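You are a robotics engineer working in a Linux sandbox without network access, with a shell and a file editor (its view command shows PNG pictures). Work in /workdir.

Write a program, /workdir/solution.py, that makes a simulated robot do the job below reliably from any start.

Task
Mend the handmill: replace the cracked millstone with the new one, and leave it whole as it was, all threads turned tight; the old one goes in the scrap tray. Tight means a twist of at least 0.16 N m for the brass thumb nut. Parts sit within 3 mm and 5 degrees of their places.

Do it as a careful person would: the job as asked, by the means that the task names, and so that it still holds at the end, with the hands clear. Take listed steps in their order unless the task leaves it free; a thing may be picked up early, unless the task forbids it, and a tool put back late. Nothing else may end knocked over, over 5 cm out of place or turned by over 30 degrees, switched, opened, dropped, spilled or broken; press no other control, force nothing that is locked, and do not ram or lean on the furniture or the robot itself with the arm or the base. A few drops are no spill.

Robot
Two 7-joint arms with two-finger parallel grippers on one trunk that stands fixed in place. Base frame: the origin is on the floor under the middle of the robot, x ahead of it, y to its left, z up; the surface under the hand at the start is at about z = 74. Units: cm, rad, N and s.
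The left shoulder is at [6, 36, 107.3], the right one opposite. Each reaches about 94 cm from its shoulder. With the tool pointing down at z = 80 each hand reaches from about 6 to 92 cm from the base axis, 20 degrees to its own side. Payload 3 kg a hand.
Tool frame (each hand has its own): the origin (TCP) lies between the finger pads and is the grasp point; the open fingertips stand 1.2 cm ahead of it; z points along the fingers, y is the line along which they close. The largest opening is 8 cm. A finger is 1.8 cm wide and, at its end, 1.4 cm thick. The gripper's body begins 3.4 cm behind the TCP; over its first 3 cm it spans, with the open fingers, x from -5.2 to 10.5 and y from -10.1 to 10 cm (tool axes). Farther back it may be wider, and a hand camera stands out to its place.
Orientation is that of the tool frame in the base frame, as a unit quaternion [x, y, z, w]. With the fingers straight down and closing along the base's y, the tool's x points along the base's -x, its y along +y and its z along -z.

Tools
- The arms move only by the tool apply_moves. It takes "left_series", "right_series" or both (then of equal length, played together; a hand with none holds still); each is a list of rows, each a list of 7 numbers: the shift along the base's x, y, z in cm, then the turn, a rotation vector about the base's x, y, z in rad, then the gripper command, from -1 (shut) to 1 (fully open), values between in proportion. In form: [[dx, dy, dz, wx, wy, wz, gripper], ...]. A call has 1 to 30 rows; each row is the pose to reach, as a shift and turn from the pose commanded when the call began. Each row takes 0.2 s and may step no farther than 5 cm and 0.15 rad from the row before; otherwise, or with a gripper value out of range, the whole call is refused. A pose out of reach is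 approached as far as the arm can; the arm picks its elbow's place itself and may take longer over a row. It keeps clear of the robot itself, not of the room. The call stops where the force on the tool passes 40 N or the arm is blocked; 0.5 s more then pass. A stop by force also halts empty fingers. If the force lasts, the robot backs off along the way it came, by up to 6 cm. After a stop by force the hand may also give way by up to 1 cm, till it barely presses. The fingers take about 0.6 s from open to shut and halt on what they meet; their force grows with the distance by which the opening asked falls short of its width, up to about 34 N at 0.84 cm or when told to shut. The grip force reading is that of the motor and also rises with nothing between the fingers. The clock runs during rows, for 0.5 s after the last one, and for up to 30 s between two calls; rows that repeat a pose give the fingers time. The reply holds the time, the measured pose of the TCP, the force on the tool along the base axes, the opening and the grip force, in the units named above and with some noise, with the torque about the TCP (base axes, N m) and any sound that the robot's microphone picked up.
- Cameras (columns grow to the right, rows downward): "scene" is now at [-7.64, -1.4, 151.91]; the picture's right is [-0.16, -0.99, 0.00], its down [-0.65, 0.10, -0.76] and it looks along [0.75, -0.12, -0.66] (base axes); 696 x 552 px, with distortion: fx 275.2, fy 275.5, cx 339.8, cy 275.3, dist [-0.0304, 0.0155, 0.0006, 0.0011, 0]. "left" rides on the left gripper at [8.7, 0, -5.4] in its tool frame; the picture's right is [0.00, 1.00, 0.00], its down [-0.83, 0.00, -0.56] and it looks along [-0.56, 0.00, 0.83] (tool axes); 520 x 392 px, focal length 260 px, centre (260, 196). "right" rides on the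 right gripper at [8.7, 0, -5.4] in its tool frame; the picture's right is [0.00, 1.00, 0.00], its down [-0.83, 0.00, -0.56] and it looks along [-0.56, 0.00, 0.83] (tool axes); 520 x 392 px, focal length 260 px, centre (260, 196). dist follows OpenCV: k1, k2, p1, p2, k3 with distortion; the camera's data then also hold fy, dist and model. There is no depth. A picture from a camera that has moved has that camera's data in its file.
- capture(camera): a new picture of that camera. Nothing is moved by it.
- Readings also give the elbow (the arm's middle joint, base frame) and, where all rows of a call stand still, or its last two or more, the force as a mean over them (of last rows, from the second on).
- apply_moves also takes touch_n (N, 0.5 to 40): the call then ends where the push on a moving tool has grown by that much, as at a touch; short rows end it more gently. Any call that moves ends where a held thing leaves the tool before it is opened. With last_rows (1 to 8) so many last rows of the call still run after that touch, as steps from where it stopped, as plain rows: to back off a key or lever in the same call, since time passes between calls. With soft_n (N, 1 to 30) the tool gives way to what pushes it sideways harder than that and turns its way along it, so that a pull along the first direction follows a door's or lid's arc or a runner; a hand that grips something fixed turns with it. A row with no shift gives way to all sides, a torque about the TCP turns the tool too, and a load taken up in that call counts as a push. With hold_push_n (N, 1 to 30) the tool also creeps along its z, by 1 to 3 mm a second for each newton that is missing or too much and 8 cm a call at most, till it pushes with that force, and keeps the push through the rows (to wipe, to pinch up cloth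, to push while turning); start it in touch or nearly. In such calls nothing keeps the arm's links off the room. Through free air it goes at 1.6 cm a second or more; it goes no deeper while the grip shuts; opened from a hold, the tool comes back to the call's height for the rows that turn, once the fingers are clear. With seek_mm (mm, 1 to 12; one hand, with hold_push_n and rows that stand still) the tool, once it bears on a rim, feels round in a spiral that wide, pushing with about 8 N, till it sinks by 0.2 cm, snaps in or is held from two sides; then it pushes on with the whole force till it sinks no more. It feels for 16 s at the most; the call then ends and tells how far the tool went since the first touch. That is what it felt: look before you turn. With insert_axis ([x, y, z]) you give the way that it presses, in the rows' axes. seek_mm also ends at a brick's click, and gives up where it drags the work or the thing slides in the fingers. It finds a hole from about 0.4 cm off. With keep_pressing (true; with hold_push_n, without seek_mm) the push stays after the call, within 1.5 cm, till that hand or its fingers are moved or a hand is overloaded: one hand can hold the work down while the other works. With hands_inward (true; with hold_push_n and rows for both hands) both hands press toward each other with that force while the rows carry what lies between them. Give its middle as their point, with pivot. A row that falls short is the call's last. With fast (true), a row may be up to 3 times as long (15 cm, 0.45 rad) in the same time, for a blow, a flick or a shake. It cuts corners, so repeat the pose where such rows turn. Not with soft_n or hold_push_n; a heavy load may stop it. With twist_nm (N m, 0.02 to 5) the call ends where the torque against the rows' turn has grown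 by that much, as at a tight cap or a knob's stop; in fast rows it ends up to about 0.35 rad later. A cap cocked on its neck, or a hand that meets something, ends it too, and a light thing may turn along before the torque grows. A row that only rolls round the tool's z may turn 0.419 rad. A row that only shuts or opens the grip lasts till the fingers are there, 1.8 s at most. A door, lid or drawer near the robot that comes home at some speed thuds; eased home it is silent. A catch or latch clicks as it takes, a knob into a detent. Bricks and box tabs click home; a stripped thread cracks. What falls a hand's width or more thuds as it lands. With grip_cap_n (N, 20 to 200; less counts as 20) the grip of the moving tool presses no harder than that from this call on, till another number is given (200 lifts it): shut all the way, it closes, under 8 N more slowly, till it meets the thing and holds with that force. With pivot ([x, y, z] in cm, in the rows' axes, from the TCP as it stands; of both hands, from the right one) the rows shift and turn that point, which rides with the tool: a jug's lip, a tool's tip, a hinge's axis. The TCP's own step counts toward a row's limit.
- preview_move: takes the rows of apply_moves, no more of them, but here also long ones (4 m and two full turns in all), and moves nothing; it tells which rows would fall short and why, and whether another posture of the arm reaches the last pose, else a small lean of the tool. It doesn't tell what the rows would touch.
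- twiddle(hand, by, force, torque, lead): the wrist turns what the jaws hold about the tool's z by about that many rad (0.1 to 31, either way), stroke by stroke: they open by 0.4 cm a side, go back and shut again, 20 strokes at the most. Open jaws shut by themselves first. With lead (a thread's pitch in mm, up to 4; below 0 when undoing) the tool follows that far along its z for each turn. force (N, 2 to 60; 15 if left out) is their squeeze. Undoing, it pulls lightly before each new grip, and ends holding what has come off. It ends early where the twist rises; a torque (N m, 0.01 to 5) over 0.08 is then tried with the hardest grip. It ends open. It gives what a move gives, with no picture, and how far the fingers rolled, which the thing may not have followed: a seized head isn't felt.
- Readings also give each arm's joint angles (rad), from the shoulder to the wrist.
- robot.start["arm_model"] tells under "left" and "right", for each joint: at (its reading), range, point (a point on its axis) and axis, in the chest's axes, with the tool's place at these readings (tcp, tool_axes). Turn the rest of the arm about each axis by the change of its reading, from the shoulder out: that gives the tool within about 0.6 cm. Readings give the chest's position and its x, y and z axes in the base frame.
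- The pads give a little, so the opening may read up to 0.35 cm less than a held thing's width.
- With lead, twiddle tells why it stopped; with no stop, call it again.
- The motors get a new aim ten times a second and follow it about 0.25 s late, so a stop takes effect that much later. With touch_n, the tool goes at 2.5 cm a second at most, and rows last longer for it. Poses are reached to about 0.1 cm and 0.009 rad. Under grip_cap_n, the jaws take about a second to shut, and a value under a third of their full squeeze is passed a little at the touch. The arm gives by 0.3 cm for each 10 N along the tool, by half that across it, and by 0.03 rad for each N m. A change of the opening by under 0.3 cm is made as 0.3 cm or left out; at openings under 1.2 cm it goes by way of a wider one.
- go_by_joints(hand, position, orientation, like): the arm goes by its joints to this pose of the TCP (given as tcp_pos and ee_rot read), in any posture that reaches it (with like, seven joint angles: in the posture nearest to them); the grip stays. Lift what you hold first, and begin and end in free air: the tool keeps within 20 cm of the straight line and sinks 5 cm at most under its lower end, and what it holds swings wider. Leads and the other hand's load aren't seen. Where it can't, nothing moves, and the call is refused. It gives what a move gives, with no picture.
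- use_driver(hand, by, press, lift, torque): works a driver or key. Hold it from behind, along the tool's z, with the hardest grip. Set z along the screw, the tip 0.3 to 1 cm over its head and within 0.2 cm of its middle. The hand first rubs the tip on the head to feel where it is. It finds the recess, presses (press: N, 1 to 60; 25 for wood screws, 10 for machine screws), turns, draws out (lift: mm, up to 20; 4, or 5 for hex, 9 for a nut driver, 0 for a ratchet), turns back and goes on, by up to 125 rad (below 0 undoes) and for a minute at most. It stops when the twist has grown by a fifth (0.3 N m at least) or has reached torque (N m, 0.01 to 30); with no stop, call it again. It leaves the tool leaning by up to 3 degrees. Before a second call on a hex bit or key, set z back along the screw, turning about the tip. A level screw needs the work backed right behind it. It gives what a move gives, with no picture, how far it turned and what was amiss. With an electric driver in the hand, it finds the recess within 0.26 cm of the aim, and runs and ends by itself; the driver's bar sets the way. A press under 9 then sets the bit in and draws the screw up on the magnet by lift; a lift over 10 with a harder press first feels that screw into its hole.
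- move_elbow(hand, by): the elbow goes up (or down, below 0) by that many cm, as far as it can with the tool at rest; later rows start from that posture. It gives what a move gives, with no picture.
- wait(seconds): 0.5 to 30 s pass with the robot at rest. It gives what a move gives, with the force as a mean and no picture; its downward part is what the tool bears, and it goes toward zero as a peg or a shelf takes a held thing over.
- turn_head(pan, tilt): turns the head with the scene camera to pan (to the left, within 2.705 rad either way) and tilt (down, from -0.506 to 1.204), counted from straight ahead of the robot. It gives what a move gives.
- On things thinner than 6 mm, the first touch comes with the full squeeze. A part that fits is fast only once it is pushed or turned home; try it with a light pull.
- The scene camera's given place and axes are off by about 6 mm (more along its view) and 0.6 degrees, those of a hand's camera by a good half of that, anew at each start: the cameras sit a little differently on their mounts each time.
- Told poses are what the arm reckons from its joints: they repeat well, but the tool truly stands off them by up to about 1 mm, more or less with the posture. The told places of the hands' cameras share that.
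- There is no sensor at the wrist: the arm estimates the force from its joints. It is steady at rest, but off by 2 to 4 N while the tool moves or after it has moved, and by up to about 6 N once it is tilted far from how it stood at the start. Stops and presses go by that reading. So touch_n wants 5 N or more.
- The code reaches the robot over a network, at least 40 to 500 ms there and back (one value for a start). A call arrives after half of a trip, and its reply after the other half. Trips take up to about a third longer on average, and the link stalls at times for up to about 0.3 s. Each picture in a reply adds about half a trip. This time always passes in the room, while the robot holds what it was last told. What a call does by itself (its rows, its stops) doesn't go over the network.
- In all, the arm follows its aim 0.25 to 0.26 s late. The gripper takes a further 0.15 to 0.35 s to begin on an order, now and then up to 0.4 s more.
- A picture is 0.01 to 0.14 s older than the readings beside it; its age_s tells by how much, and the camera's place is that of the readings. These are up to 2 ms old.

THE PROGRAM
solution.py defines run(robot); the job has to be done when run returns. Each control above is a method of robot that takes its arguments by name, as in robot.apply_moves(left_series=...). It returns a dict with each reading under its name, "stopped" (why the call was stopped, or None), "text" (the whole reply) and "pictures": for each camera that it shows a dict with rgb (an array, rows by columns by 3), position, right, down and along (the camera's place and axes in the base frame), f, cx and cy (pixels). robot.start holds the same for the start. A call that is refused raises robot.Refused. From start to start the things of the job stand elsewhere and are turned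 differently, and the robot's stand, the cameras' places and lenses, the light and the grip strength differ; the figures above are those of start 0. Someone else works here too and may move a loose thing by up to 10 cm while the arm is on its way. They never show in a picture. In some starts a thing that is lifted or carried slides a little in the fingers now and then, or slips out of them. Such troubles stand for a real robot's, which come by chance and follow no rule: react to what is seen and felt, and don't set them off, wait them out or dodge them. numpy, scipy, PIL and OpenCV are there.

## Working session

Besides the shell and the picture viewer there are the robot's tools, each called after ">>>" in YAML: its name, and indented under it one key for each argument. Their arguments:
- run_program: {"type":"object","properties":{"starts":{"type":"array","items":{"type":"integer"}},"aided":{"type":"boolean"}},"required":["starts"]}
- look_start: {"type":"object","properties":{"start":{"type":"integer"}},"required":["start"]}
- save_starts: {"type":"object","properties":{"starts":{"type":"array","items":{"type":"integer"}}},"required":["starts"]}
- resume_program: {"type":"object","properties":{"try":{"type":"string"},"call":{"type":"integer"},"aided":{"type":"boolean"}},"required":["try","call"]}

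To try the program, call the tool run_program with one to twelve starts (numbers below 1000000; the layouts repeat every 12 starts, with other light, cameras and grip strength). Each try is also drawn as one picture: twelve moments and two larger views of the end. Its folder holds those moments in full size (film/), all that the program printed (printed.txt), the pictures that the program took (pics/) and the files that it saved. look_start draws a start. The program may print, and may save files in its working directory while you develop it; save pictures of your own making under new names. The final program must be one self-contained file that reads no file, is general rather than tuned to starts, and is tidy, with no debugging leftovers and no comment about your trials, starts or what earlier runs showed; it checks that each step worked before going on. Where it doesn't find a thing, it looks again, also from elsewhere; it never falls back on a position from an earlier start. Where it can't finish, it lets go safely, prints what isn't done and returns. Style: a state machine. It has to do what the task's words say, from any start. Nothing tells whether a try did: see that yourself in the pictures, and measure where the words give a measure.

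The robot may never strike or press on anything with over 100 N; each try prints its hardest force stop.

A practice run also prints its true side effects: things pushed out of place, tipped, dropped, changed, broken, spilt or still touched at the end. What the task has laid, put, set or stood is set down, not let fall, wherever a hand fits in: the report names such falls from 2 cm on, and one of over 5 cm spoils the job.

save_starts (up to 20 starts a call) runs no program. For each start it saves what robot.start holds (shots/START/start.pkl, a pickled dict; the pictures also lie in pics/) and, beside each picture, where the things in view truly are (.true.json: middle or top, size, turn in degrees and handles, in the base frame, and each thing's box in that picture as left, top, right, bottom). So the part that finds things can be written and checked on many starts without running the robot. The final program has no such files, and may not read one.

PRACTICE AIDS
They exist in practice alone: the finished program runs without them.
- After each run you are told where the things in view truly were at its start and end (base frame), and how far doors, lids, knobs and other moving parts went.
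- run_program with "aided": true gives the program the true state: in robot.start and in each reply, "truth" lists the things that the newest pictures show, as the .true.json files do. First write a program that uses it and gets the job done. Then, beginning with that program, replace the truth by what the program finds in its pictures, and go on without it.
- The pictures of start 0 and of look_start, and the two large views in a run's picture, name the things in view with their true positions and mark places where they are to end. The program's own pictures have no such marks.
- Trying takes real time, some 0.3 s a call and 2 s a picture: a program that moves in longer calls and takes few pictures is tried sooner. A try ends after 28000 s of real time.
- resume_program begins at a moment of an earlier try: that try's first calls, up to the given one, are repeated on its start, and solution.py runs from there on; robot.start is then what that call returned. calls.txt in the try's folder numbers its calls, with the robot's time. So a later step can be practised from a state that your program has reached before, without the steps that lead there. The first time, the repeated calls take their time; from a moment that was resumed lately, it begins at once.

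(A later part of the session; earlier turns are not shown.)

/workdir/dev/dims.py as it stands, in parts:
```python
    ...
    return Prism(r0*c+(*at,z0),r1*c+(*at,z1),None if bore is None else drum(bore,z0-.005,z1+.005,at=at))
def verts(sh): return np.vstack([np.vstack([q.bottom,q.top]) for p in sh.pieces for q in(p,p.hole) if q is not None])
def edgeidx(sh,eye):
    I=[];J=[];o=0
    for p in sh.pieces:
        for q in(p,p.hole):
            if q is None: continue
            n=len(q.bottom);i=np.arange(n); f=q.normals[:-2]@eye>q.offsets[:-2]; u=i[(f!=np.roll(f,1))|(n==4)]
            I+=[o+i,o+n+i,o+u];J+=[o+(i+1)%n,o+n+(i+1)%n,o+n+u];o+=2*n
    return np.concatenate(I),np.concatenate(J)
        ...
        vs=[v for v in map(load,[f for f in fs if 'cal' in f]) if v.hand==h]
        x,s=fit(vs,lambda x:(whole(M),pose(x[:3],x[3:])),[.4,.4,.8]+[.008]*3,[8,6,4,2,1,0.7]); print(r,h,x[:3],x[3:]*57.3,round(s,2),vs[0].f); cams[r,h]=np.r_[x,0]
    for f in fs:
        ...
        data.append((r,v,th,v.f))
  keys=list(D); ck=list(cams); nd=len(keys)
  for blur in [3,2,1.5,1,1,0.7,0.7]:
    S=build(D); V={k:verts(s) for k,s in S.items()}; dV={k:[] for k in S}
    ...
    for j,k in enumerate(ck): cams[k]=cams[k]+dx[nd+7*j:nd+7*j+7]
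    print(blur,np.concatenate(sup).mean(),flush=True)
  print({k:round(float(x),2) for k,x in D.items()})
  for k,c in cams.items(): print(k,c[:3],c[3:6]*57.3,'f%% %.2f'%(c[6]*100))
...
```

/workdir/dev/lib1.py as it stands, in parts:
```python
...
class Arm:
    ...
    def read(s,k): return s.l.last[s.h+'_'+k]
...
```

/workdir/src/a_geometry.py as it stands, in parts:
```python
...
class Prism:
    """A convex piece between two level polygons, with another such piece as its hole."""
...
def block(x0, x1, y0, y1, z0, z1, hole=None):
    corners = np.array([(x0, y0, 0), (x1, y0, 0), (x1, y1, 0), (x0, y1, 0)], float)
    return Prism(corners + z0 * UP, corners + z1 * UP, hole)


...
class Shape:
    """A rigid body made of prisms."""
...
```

View /tmp/m.png

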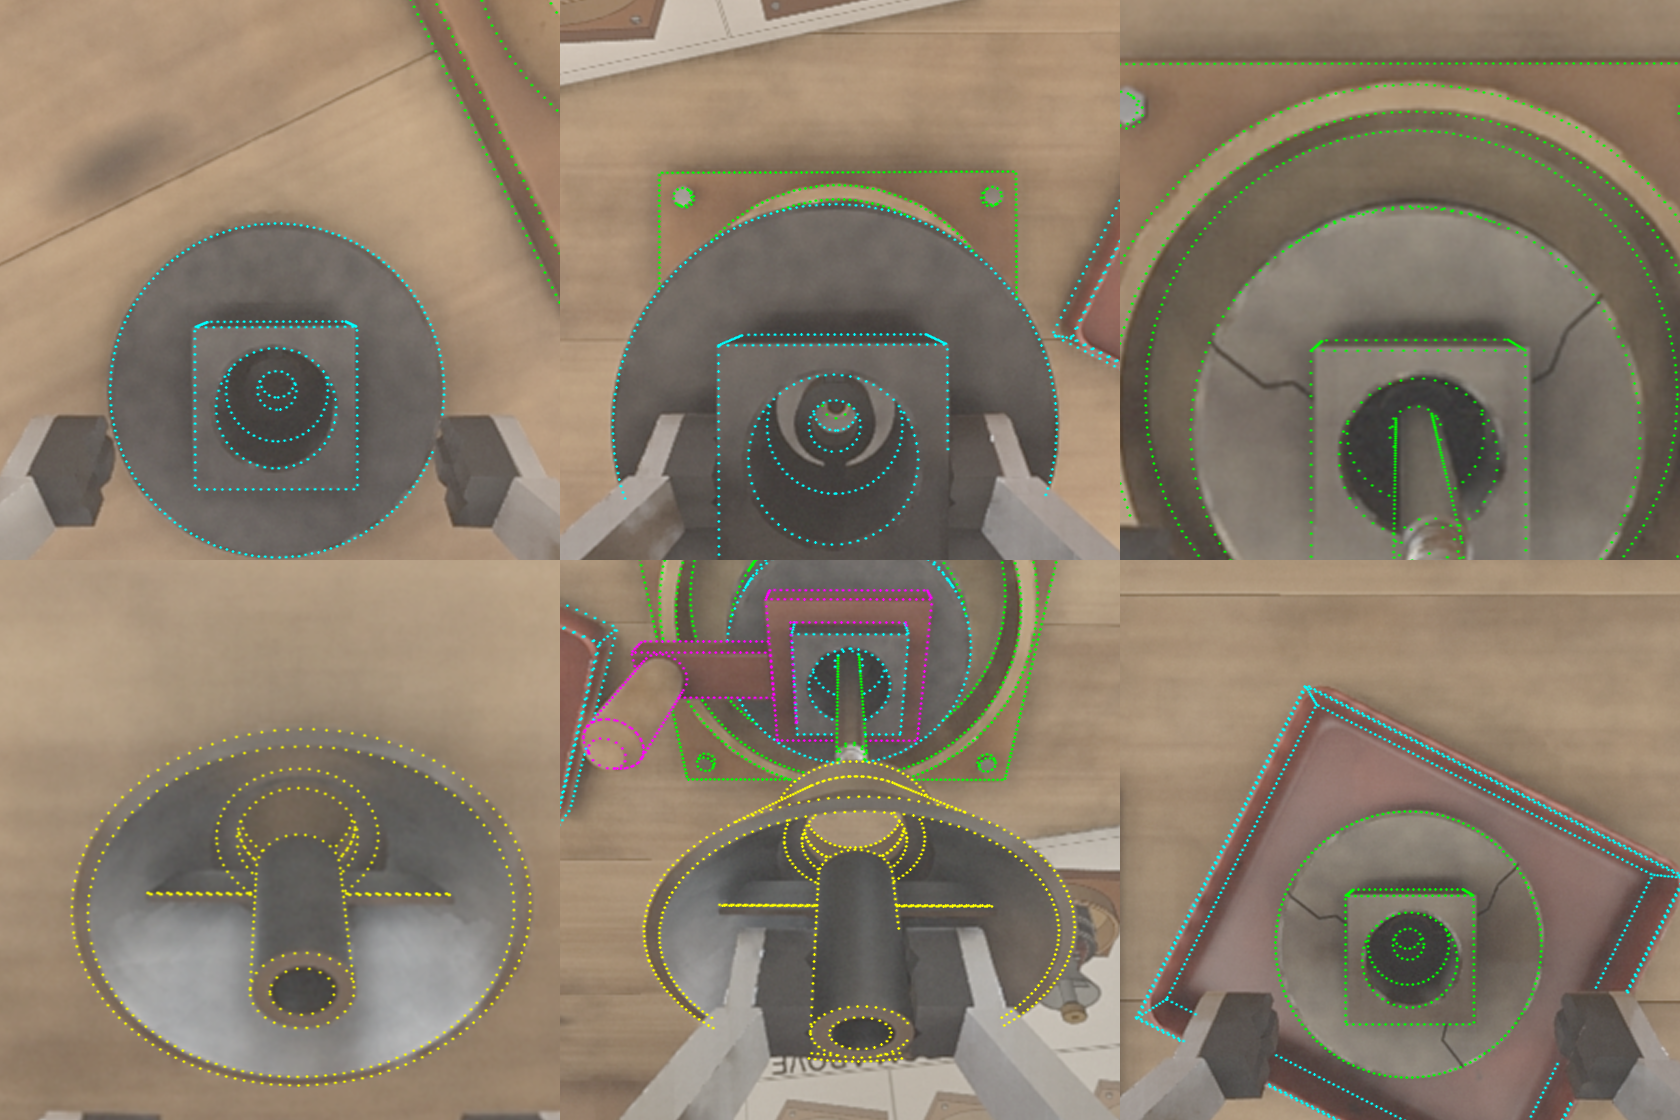

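```bash
cd /workdir/dev && python3 - <<'EOF'
s=open('dims.py').read()
i=s.index('D=dict'); j=s.index('def verts')
s=s[:i]+'''D=dict(base=10.8,baseh=1.5,ro=9.4,ri=8.6,rh=4.2,bed=5.82,bedh=5.0,sp=0.5,sph=14.7,th=0.4,top=15.9,bolt=0.53,bp=9.2,bh=0.45,
 disc=5.6,dh=1.95,dc=5.35,boss=2.3,eye=1.7,fo=3.3,fi=2.37,fh=1.35,aw=1.06,ae=9.2,hr=1.0,hx=8.,hs=6.95,ht=0.6,
 nb=1.35,neck=2.1,nh=1.6,fl=1.4,rim=4.2,rimh=4.4,caph=4.6,b0=1.8,b1=3.92,sl=0.9,s0=2.35,sb=0.55,wl=3.1,w0=2.4,w1=3.4,
 col=0.75,ch=0.5,nr=1.55,nbore=0.4,tx=9.0,ty=8.0,tw=0.3,thh=2.6,tb=0.3,tf=0.6)
def drum(radius,z0,z1,hole=None,at=(0,0)):
    r0,r1=np.broadcast_to(radius,2); a=np.linspace(0,2*np.pi,48,endpoint=False); c=np.c_[np.cos(a),np.sin(a),0*a]
    return Prism(r0*c+(*at,z0),r1*c+(*at,z1),hole)
def bore(r,a,b): return drum(r,a-.005,b+.005)
def slab(x,y,z0,z1,hole=None):
    x0,x1=np.broadcast_to(x,2);y0,y1=np.broadcast_to(y,2);c=np.array([(-1,-1,0),(1,-1,0),(1,1,0),(-1,1,0.)])
    return Prism(c*(x0,y0,0)+z0*UP,c*(x1,y1,0)+z1*UP,hole)
def build(d):
    g=type('g',(),d); eye=bore(g.eye,0,4.4); fun=bore((g.b0,g.b1),g.fl,g.caph); nb=bore(g.nb,0,g.fl); nh=bore(g.nbore,0,1.7)
    return dict(FRAME=Shape(slab(g.base,g.base,0,g.baseh),drum(g.ro,g.baseh,g.rh,bore(g.ri,g.baseh,g.rh)),drum(g.bed,g.baseh,g.bedh),drum(g.sp,5,g.sph),drum(g.th,g.sph,g.top),*[drum(g.bolt,g.baseh,g.baseh+g.bh,at=(x,y)) for x in(-g.bp,g.bp) for y in(-g.bp,g.bp)]),
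    STONE=Shape(drum(g.disc,0,g.dh,eye),drum((g.disc,g.dc),g.dh,2.2,eye),slab(g.boss,g.boss,2.2,4.4,eye)),
    CRANK=Shape(slab(g.fo,g.fo,0,g.fh,slab(g.fi,g.fi,-.005,g.fh+.005)),block(g.fo,g.ae,-g.aw,g.aw,0,g.fh),drum(g.hr,g.fh,g.hs,at=(g.hx,0)),drum((g.hr,g.ht),g.hs,7.5,at=(g.hx,0))),
    HOPPER=Shape(drum(1.65,0,0.6,nb),drum(g.neck,0.6,g.fl,nb),drum((g.nh+0.5,g.rim),g.fl,g.rimh,fun),drum((g.rim,g.b1+0.01),g.rimh,g.caph,fun),drum(g.sl,g.s0,6.0,bore(g.sb,g.s0,6)),slab((2.4,g.wl),0.1,2.4,g.w1)),
    NUT=Shape(drum(g.col,0,g.ch,nh),drum(g.nr,g.ch,1.7,nh)),
    TRAY=Shape(slab((g.tx-g.tb,g.tx),(g.ty-g.tb,g.ty),0,g.thh,slab((g.tx-g.tf,g.tx-0.3),(g.ty-g.tf,g.ty-0.3),0.4,g.thh+.005))))
def allp(sh): return list(dict.fromkeys(q for p in sh.pieces for q in (p,p.hole) if q is not None))
'''+s[j:]
s=s.replace("for p in sh.pieces for q in(p,p.hole) if q is not None])","for q in allp(sh)])").replace("""    for p in sh.pieces:
        for q in(p,p.hole):
            if q is None: continue
""","""    for q in allp(sh):
""")
s=s.replace("  keys=list(D)","  if len(sys.argv)>1: data=data[int(sys.argv[1])::2]\n  keys=list(D)").replace("; print(r,h,x[:3],x[3:]*57.3,round(s,2),vs[0].f)","").replace("[3,2,1.5,1,1,0.7,0.7]","[3,2,1.5,1,1,1,0.7,0.7,0.7,0.7]").replace("    print(blur,np.concatenate(sup).mean(),flush=True)\n","  print(np.concatenate(sup).mean())\n")
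open('dims.py','w').write(s)
EOF
python3 dims.py 0 | grep -o "f%.*" | tr '\n' ' '; echo; python3 dims.py 1 | grep -o "f%.*" | tr '\n' ' '; echo;  python3 dims.py
```

```text
f% 0.49 f% -0.31 f% 0.59 f% 0.25 f% 0.30 f% 0.43 f% 0.37 f% -0.76 f% -0.00 f% 0.21 f% 0.02 f% 0.70 
f% -0.37 f% -0.67 f% 2.52 f% 0.67 f% 0.35 f% 0.17 f% 2.02 f% -0.28 f% -0.23 f% 0.11 f% -1.15 f% 0.16 
0.47241163978634026
{'base': 10.76, 'baseh': 1.47, 'ro': 9.4, 'ri': 8.62, 'rh': 4.19, 'bed': 5.87, 'bedh': 5.04, 'sp': 0.5, 'sph': 14.69, 'th': 0.43, 'top': 15.79, 'bolt': 0.53, 'bp': 9.21, 'bh': 0.48, 'disc': 5.6, 'dh': 1.9, 'dc': 5.5, 'boss': 2.31, 'eye': 1.69, 'fo': 3.31, 'fi': 2.37, 'fh': 1.31, 'aw': 1.07, 'ae': 9.19, 'hr': 0.99, 'hx': 8.02, 'hs': 6.92, 'ht': 0.59, 'nb': 1.38, 'neck': 2.18, 'nh': 1.31, 'fl': 1.26, 'rim': 4.21, 'rimh': 4.55, 'caph': 4.58, 'b0': 1.81, 'b1': 3.92, 'sl': 0.89, 's0': 2.34, 'sb': 0.55, 'wl': 3.08, 'w0': 2.4, 'w1': 3.36, 'col': 0.75, 'ch': 0.45, 'nr': 1.52, 'nbore': 0.4, 'tx': 8.98, 'ty': 7.96, 'tw': 0.3, 'thh': 2.48, 'tb': 0.3, 'tf': 0.68}
('007_start7', 'left') [-0.05  0.22  0.19] [0.2  0.46 0.31] f% -0.17
('007_start7', 'right') [ 0.18 -0.06  0.44] [ 0.46 -0.5   0.13] f% -0.72
('008_start0', 'left') [-0.13  0.01  0.34] [-0.28  0.13  0.1 ] f% 1.02
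('008_start0', 'right') [0.44 0.14 0.17] [ 0.14 -0.06 -0.17] f% 0.21
('008_start1', 'left') [ 0.01  0.23 -0.48] [-0.05  0.    0.12] f% 0.35
('008_start1', 'right') [-0.14  0.28  0.16] [0.49 0.01 0.33] f% 0.08
('008_start2', 'left') [ 0.2   0.29 -1.34] [ 0.   -0.29  0.02] f% 0.29
('008_start2', 'right') [-0.3  -0.43  0.31] [ 0.11 -0.26  0.09] f% -0.56
('008_start4', 'left') [ 0.24 -0.01 -0.06] [ 0.03 -0.13  0.11] f% -0.02
('008_start4', 'right') [0.07 0.01 0.19] [ 0.15 -0.2  -0.09] f% 0.09
('008_start5', 'left') [ 0.11  0.17 -0.8 ] [ 0.35 -0.01  0.22] f% -0.46
('008_start5', 'right') [-0.42 -0.07  0.03] [-0.05  0.12  0.25] f% 0.57
```

```bash
cd /workdir && ls -la . src dev runs && cat src/a_geometry.py src/b_models.py src/c_vision.py && nproc && free -g
```

```text
.:
total 44
drwxr-xr-x  8 agent agent  4096 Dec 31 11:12 .
drwxr-xr-x 22 root  root   4096 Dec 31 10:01 ..
drwxr-xr-x  2 agent agent  4096 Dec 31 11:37 dev
drwxr-xr-x  2 agent agent  4096 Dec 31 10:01 pics
drwxr-xr-x 15 agent agent  4096 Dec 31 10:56 runs
drwxr-xr-x 14 agent agent  4096 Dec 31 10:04 shots
-rw-r--r--  1 agent agent 11016 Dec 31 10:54 solution.py
drwxr-xr-x  2 agent agent  4096 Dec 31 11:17 src
drwxr-xr-x  3 agent agent  4096 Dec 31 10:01 start0

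dev:
total 68
drwxr-xr-x 2 agent agent 4096 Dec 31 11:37 .
drwxr-xr-x 8 agent agent 4096 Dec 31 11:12 ..
-rw-r--r-- 1 agent agent 6576 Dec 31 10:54 aided1.py
-rw-r--r-- 1 agent agent 1654 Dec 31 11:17 data.py
-rw-r--r-- 1 agent agent 2633 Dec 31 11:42 dims.pkl
-rw-r--r-- 1 agent agent 5964 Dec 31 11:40 dims.py
-rw-r--r-- 1 agent agent 2048 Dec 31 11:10 events.py
-rw-r--r-- 1 agent agent 1216 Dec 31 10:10 geo.py
-rw-r--r-- 1 agent agent 2344 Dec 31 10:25 lib0.py
-rw-r--r-- 1 agent agent 4297 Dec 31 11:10 lib1.py
-rw-r--r-- 1 agent agent  687 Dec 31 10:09 mont.py
-rwxr-xr-x 1 agent agent   92 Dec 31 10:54 pr.sh
-rw-r--r-- 1 agent agent  378 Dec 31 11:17 t1.py
-rw-r--r-- 1 agent agent  677 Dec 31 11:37 t2.py

runs:
total 60
drwxr-xr-x 15 agent agent 4096 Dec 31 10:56 .
drwxr-xr-x  8 agent agent 4096 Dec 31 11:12 ..
drwxr-xr-x  4 agent agent 4096 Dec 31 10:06 002_start3
drwxr-xr-x  4 agent agent 4096 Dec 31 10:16 003_start3
drwxr-xr-x  4 agent agent 4096 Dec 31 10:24 004_start3
drwxr-xr-x  4 agent agent 4096 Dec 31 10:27 005_start3
drwxr-xr-x  4 agent agent 4096 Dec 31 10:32 006_start3
drwxr-xr-x  4 agent agent 4096 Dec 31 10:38 007_start3
drwxr-xr-x  4 agent agent 4096 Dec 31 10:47 007_start7
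drwxr-xr-x  4 agent agent 4096 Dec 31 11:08 008_start0
drwxr-xr-x  4 agent agent 4096 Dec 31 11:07 008_start1
drwxr-xr-x  4 agent agent 4096 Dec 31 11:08 008_start2
drwxr-xr-x  4 agent agent 4096 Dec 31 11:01 008_start3
drwxr-xr-x  4 agent agent 4096 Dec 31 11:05 008_start4
drwxr-xr-x  4 agent agent 4096 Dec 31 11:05 008_start5

src:
total 28
drwxr-xr-x 2 agent agent 4096 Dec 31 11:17 .
drwxr-xr-x 8 agent agent 4096 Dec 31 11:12 ..
-rw-r--r-- 1 agent agent 5543 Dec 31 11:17 a_geometry.py
-rw-r--r-- 1 agent agent 1243 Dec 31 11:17 b_models.py
-rw-r--r-- 1 agent agent 4932 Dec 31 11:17 c_vision.py
import itertools

import cv2
import numpy as np
from scipy import ndimage
from scipy.spatial.transform import Rotation

# ---------------------------------------------------------------- poses

UP = np.array([0.0, 0.0, 1.0])


def pose(shift=(0, 0, 0), turn=(0, 0, 0)):
    """A 4 x 4 pose from a shift and a rotation vector."""
    T = np.eye(4)
    T[:3, :3] = cv2.Rodrigues(np.array(turn, float))[0]
    T[:3, 3] = shift
    return T


def level(x, y, z, yaw=0.0):
    return pose((x, y, z), (0, 0, yaw))


def inverse(T):
    return np.linalg.inv(T)


def apply(T, points):
    return np.asarray(points, float) @ T[:3, :3].T + T[:3, 3]


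def moved(T, shift=(0, 0, 0), turn=(0, 0, 0)):
    """T shifted, and turned about its own origin, both in the base's axes."""
    return pose(T[:3, 3] + shift, turn) @ pose(-T[:3, 3]) @ T


def difference(A, B):
    """The shift and the turn (base axes) that lead from A to B."""
    return B[:3, 3] - A[:3, 3], Rotation.from_matrix(B[:3, :3] @ A[:3, :3].T).as_rotvec()


def norm(v):
    return np.linalg.norm(v, axis=-1)


def unit(v):
    return v / np.maximum(norm(v), 1e-9)[..., None]


def wrap(angle, period=2 * np.pi):
    return (angle + period / 2) % period - period / 2


def yaw_of(T):
    return np.arctan2(T[1, 0] - T[0, 1], T[0, 0] + T[1, 1])


def tilt_of(T):
    return np.arccos(np.clip(T[2, 2], -1, 1))


def tool_pose(position, yaw, lean=0.0):
    """Fingers down; at yaw 0 the camera is on the robot's side, and a lean raises it."""
    return pose(position, (0, 0, yaw)) @ pose(turn=(0, np.pi + lean, 0))


# ---------------------------------------------------------------- shapes

class Prism:
    """A convex piece between two level polygons, with another such piece as its hole."""

    def __init__(self, bottom, top, hole=None):
        self.bottom, self.top, self.hole = bottom, top, hole
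        sides = unit(np.cross(np.roll(bottom, -1, 0) - bottom, top - bottom))
        self.normals = np.vstack([sides, UP, -UP])
        self.offsets = np.r_[(sides * bottom).sum(1), top[0, 2], -bottom[0, 2]]

    def distance(self, points):
        d = (points @ self.normals.T - self.offsets).max(1)
        return d if self.hole is None else np.maximum(d, -self.hole.distance(points))

    def span(self, eye, rays):
        """Where rays from the eye enter and leave the piece, as parts of their length."""
        rate = rays @ self.normals.T + 1e-12
        t = (self.offsets - self.normals @ eye) / rate
        return np.where(rate < 0, t, 0).max(1), np.where(rate > 0, t, 1).min(1)

    def hides(self, eye, points):
        rays = points - eye
        enter, leave = self.span(eye, rays)
        inside = leave - enter
        if self.hole is not None:
            a, b = self.hole.span(eye, rays)
            inside -= np.maximum(np.minimum(b, leave) - np.maximum(a, enter), 0)
        return inside * norm(rays) > 0.02

    def edges(self, eye):
        """Both ends of the rim edges, and of the upright edges that are sharp or on the outline."""
        facing = self.normals[:-2] @ eye > self.offsets[:-2]
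        upright = (facing != np.roll(facing, 1)) | (len(facing) == 4)
        return (np.vstack([self.bottom, self.top, self.bottom[upright]]),
                np.vstack([np.roll(self.bottom, -1, 0), np.roll(self.top, -1, 0), self.top[upright]]))


def drum(radius, z0, z1, bore=None, at=(0, 0)):
    """A cylinder, or with a pair of radii a cone."""
    r0, r1 = np.broadcast_to(radius, 2)
    angles = np.linspace(0, 2 * np.pi, int(16 + 4 * r1), endpoint=False)
    circle = np.c_[np.cos(angles), np.sin(angles), 0 * angles]
    hole = None if bore is None else drum(bore, z0 - 0.005, z1 + 0.005, at=at)
    return Prism(r0 * circle + (*at, z0), r1 * circle + (*at, z1), hole)


def block(x0, x1, y0, y1, z0, z1, hole=None):
    corners = np.array([(x0, y0, 0), (x1, y0, 0), (x1, y1, 0), (x0, y1, 0)], float)
    return Prism(corners + z0 * UP, corners + z1 * UP, hole)


def slab(half_x, half_y, z0, z1, hole=None):
    return block(-half_x, half_x, -half_y, half_y, z0, z1, hole)


def along(starts, ends, spacing):
    """Evenly spread points on a set of edges, with the edges' directions."""
    length = np.r_[0, np.cumsum(norm(ends - starts))]
    s = np.arange(spacing / 2, length[-1], spacing)
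    i = np.searchsorted(length, s) - 1
    way = unit(ends - starts)[i]
    return starts[i] + way * (s - length[i])[:, None], way


class Shape:
    """A rigid body made of prisms."""

    def __init__(self, *pieces):
        self.pieces = pieces
        self.corners = np.vstack([np.vstack([p.bottom, p.top]) for p in pieces])
        self.middle = (self.corners.min(0) + self.corners.max(0)) / 2
        self.radius = norm(self.corners - self.middle).max()

    def distance(self, points):
        return np.min([p.distance(points) for p in self.pieces], 0)

    def hides(self, eye, points):
        near = norm(np.cross(unit(points - eye), self.middle - eye)) <= self.radius
        hidden = np.zeros(len(points), bool)
        for piece in self.pieces:
            rest = near & ~hidden
            if rest.any():
                hidden[rest] = piece.hides(eye, points[rest])
        return hidden

    def edges(self, eye, spacing):
        """Points and directions of the edges that can be seen from the eye."""
        pairs = [q.edges(eye) for p in self.pieces for q in (p, p.hole) if q is not None]
        points, ways = along(*map(np.vstack, zip(*pairs)), spacing)
        seen = ~self.hides(eye, points)
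        return points[seen], ways[seen]


# Each shape has its origin at its foot, on the mill's axis; x points along the crank.
FRAME = Shape(slab(11.0, 11.0, 0, 2.0), drum(9.4, 2.0, 5.0, bore=8.6), drum(5.8, 2.0, 5.0),
              drum(0.5, 5.0, 14.9), drum(0.4, 14.9, 16.0),
              *[drum(0.55, 2.0, 2.3, at=(x, y)) for x in (-9.4, 9.4) for y in (-9.4, 9.4)])
STONE = Shape(drum(5.6, 0, 2.2, bore=0.65), slab(2.3, 2.3, 2.2, 4.4, drum(1.8, 2.195, 4.405)))
CRANK = Shape(slab(3.3, 3.3, 0, 1.4, slab(2.4, 2.4, -0.005, 1.405)), block(3.3, 9.2, -1.1, 1.1, 0, 1.2),
              drum(1.0, 1.2, 7.1, at=(8, 0)), drum((1.0, 0.55), 7.1, 7.5, at=(8, 0)))
HOPPER = Shape(drum(1.7, 0, 0.6, bore=1.4), drum(2.1, 0.6, 1.6, bore=1.4), drum((2.1, 4.2), 1.6, 4.4, bore=(1.85, 3.95)),
               drum(0.9, 2.0, 6.0, bore=0.58), slab(3.0, 0.1, 3.0, 3.4))
NUT = Shape(drum(0.75, 0, 0.5, bore=0.4), drum(1.6, 0.5, 1.7, bore=0.4))
TRAY = Shape(slab(9.0, 8.0, 0, 2.6, slab(8.7, 7.7, 0.4, 2.605)))


def fingers(opening):
    """Both fingers in the tool's frame."""
    a = opening / 2
    return Shape(block(-0.9, 0.9, a, a + 1.4, -1.2, 1.2), block(-0.9, 0.9, -a - 1.4, -a, -1.2, 1.2),
                 block(-1.1, 1.1, a, a + 2.7, -3.6, -1.2), block(-1.1, 1.1, -a - 2.7, -a, -3.6, -1.2))


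# ---------------------------------------------------------------- seeing

def sample(image, pixels):
    """The image's values at pixel positions (rows by columns by 2); zero outside it."""
    return cv2.remap(image, pixels.astype(np.float32), None, cv2.INTER_LINEAR)


class View:
    """One picture of a hand's camera, with where that camera and its hand stood."""

    def __init__(self, picture, mount, tool, opening):
        self.rgb, self.f = picture["rgb"], picture["f"]
        self.centre = np.array([picture["cx"], picture["cy"]]) - 0.5
        self.told = np.eye(4)
        self.told[:3] = np.transpose([picture[k] for k in ("right", "down", "along", "position")])
        self.camera = self.told @ mount
        self.tool, self.fingers = tool, fingers(opening)
        smooth = cv2.GaussianBlur(np.log(self.rgb.astype(np.float32) + 15), (0, 0), 0.7)
        self.slopes = [cv2.Scharr(smooth, -1, *d, scale=1 / 32) for d in ((1, 0), (0, 1))]
        self.grain = np.median(norm(self.slopes[0]))

    def project(self, points, camera=None):
        p = apply(inverse(self.camera if camera is None else camera), points)
        return self.centre + self.f * p[..., :2] / np.maximum(p[..., 2:], 1e-3)

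    def covers(self, points, border=4):
        p = self.project(points)
        return ((p > border) & (p < np.array(self.rgb.shape[1::-1]) - 1 - border)).all(-1)

    def outline(self, shape, T, others, spacing=3.5):
        """The visible edge points of a shape at T: in its own frame, as pixels, and their normals."""
        eye = self.camera[:3, 3]
        own_eye = apply(inverse(T), eye)
        points, ways = shape.edges(own_eye, spacing * norm(own_eye - shape.middle) / self.f)
        world = apply(T, points)
        seen = self.covers(world)
        for other, P in [*others, (self.fingers, self.tool)]:
            back = inverse(P)
            seen[seen] = ~other.hides(apply(back, eye), apply(back, world[seen]))
        pixels = self.project(world[seen])
        run = unit(self.project(apply(T, points[seen] + 0.01 * ways[seen])) - pixels)
        return points[seen], pixels, run[:, ::-1] * (-1, 1)

    def crossings(self, pixels, normals, reach):
        """Offsets and strengths (0 to 1) of the picture's edges on each pixel's normal."""
        steps = np.arange(-reach - 1, reach + 1.5)
        lines = pixels[:, None] + steps[:, None] * normals[:, None]
        run = (normals[:, ::-1] * (1, -1))[:, None]
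        gx, gy = (sum(sample(s, lines + k * run) for k in (-1.7, 0, 1.7)) / 3 for s in self.slopes)
        nx, ny = normals.T[..., None, None]
        across, beside = norm(gx * nx + gy * ny), norm(gx * ny - gy * nx)
        before, here, after = across[:, :-2], across[:, 1:-1], across[:, 2:]
        peak = (here > before) & (here >= after)
        offsets = steps[1:-1] + peak * 0.5 * (after - before) / (2 * here - before - after + 1e-9)
        contrast = np.maximum(here - 2 * beside[:, 1:-1], 0) ** 2
        return offsets, peak * contrast / (contrast + (1.5 * self.grain + 0.015) ** 2)


def fit(views, arrange, spread, blurs, others=()):
    """Lay model edges onto picture edges.

    arrange(x) gives the (shape, pose) pairs and a change of the camera's mount for the
    unknowns x, whose likely sizes are in spread. Edges are matched ever more narrowly,
    within each of the blurs (pixels) in turn. Returns x and the share of the model's
    edges that the pictures bear out.
    """
    spread = np.array(spread, float)
    x, support = np.zeros(len(spread)), 0.0
    cameras = [view.camera for view in views]
    for blur in blurs:
        trials = [arrange(x + dx) for dx in np.vstack([0 * x, 1e-4 * np.eye(len(x))])]
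        things, change = trials[0]
        found = []
        for view, camera in zip(views, cameras):
            view.camera = camera @ change
            for i, (shape, T) in enumerate(things):
                points, pixels, normals = view.outline(shape, T, [*things[:i], *things[i + 1:], *others])
                if len(points):
                    rates = [((view.project(apply(t[i][1], points), camera @ c) - pixels) * normals).sum(1)
                             for t, c in trials[1:]]
                    found.append((np.transpose(rates) / 1e-4, *view.crossings(pixels, normals, int(3 * blur + 2))))
            view.camera = camera
        if not found:
            return x, 0.0
        J, offsets, strengths = map(np.vstack, zip(*found))
        dx = np.zeros(len(x))
        for _ in range(8):
            weights = strengths * np.exp(-0.5 * ((offsets - (J @ dx)[:, None]) / blur) ** 2)
            support = weights.max(1).mean()
            weights /= weights.sum(1, keepdims=True) + 0.3
            prior = (2 * blur / spread) ** 2
            dx = np.linalg.solve(J.T * weights.sum(1) @ J + np.diag(prior),
                                 J.T @ (weights * offsets).sum(1) - prior * x)
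        x = x + dx
    return x, support


2
               total        used        free      shared  buff/cache   available
Mem:               3           0           3           0           0           3
Swap:              0           0           0
```

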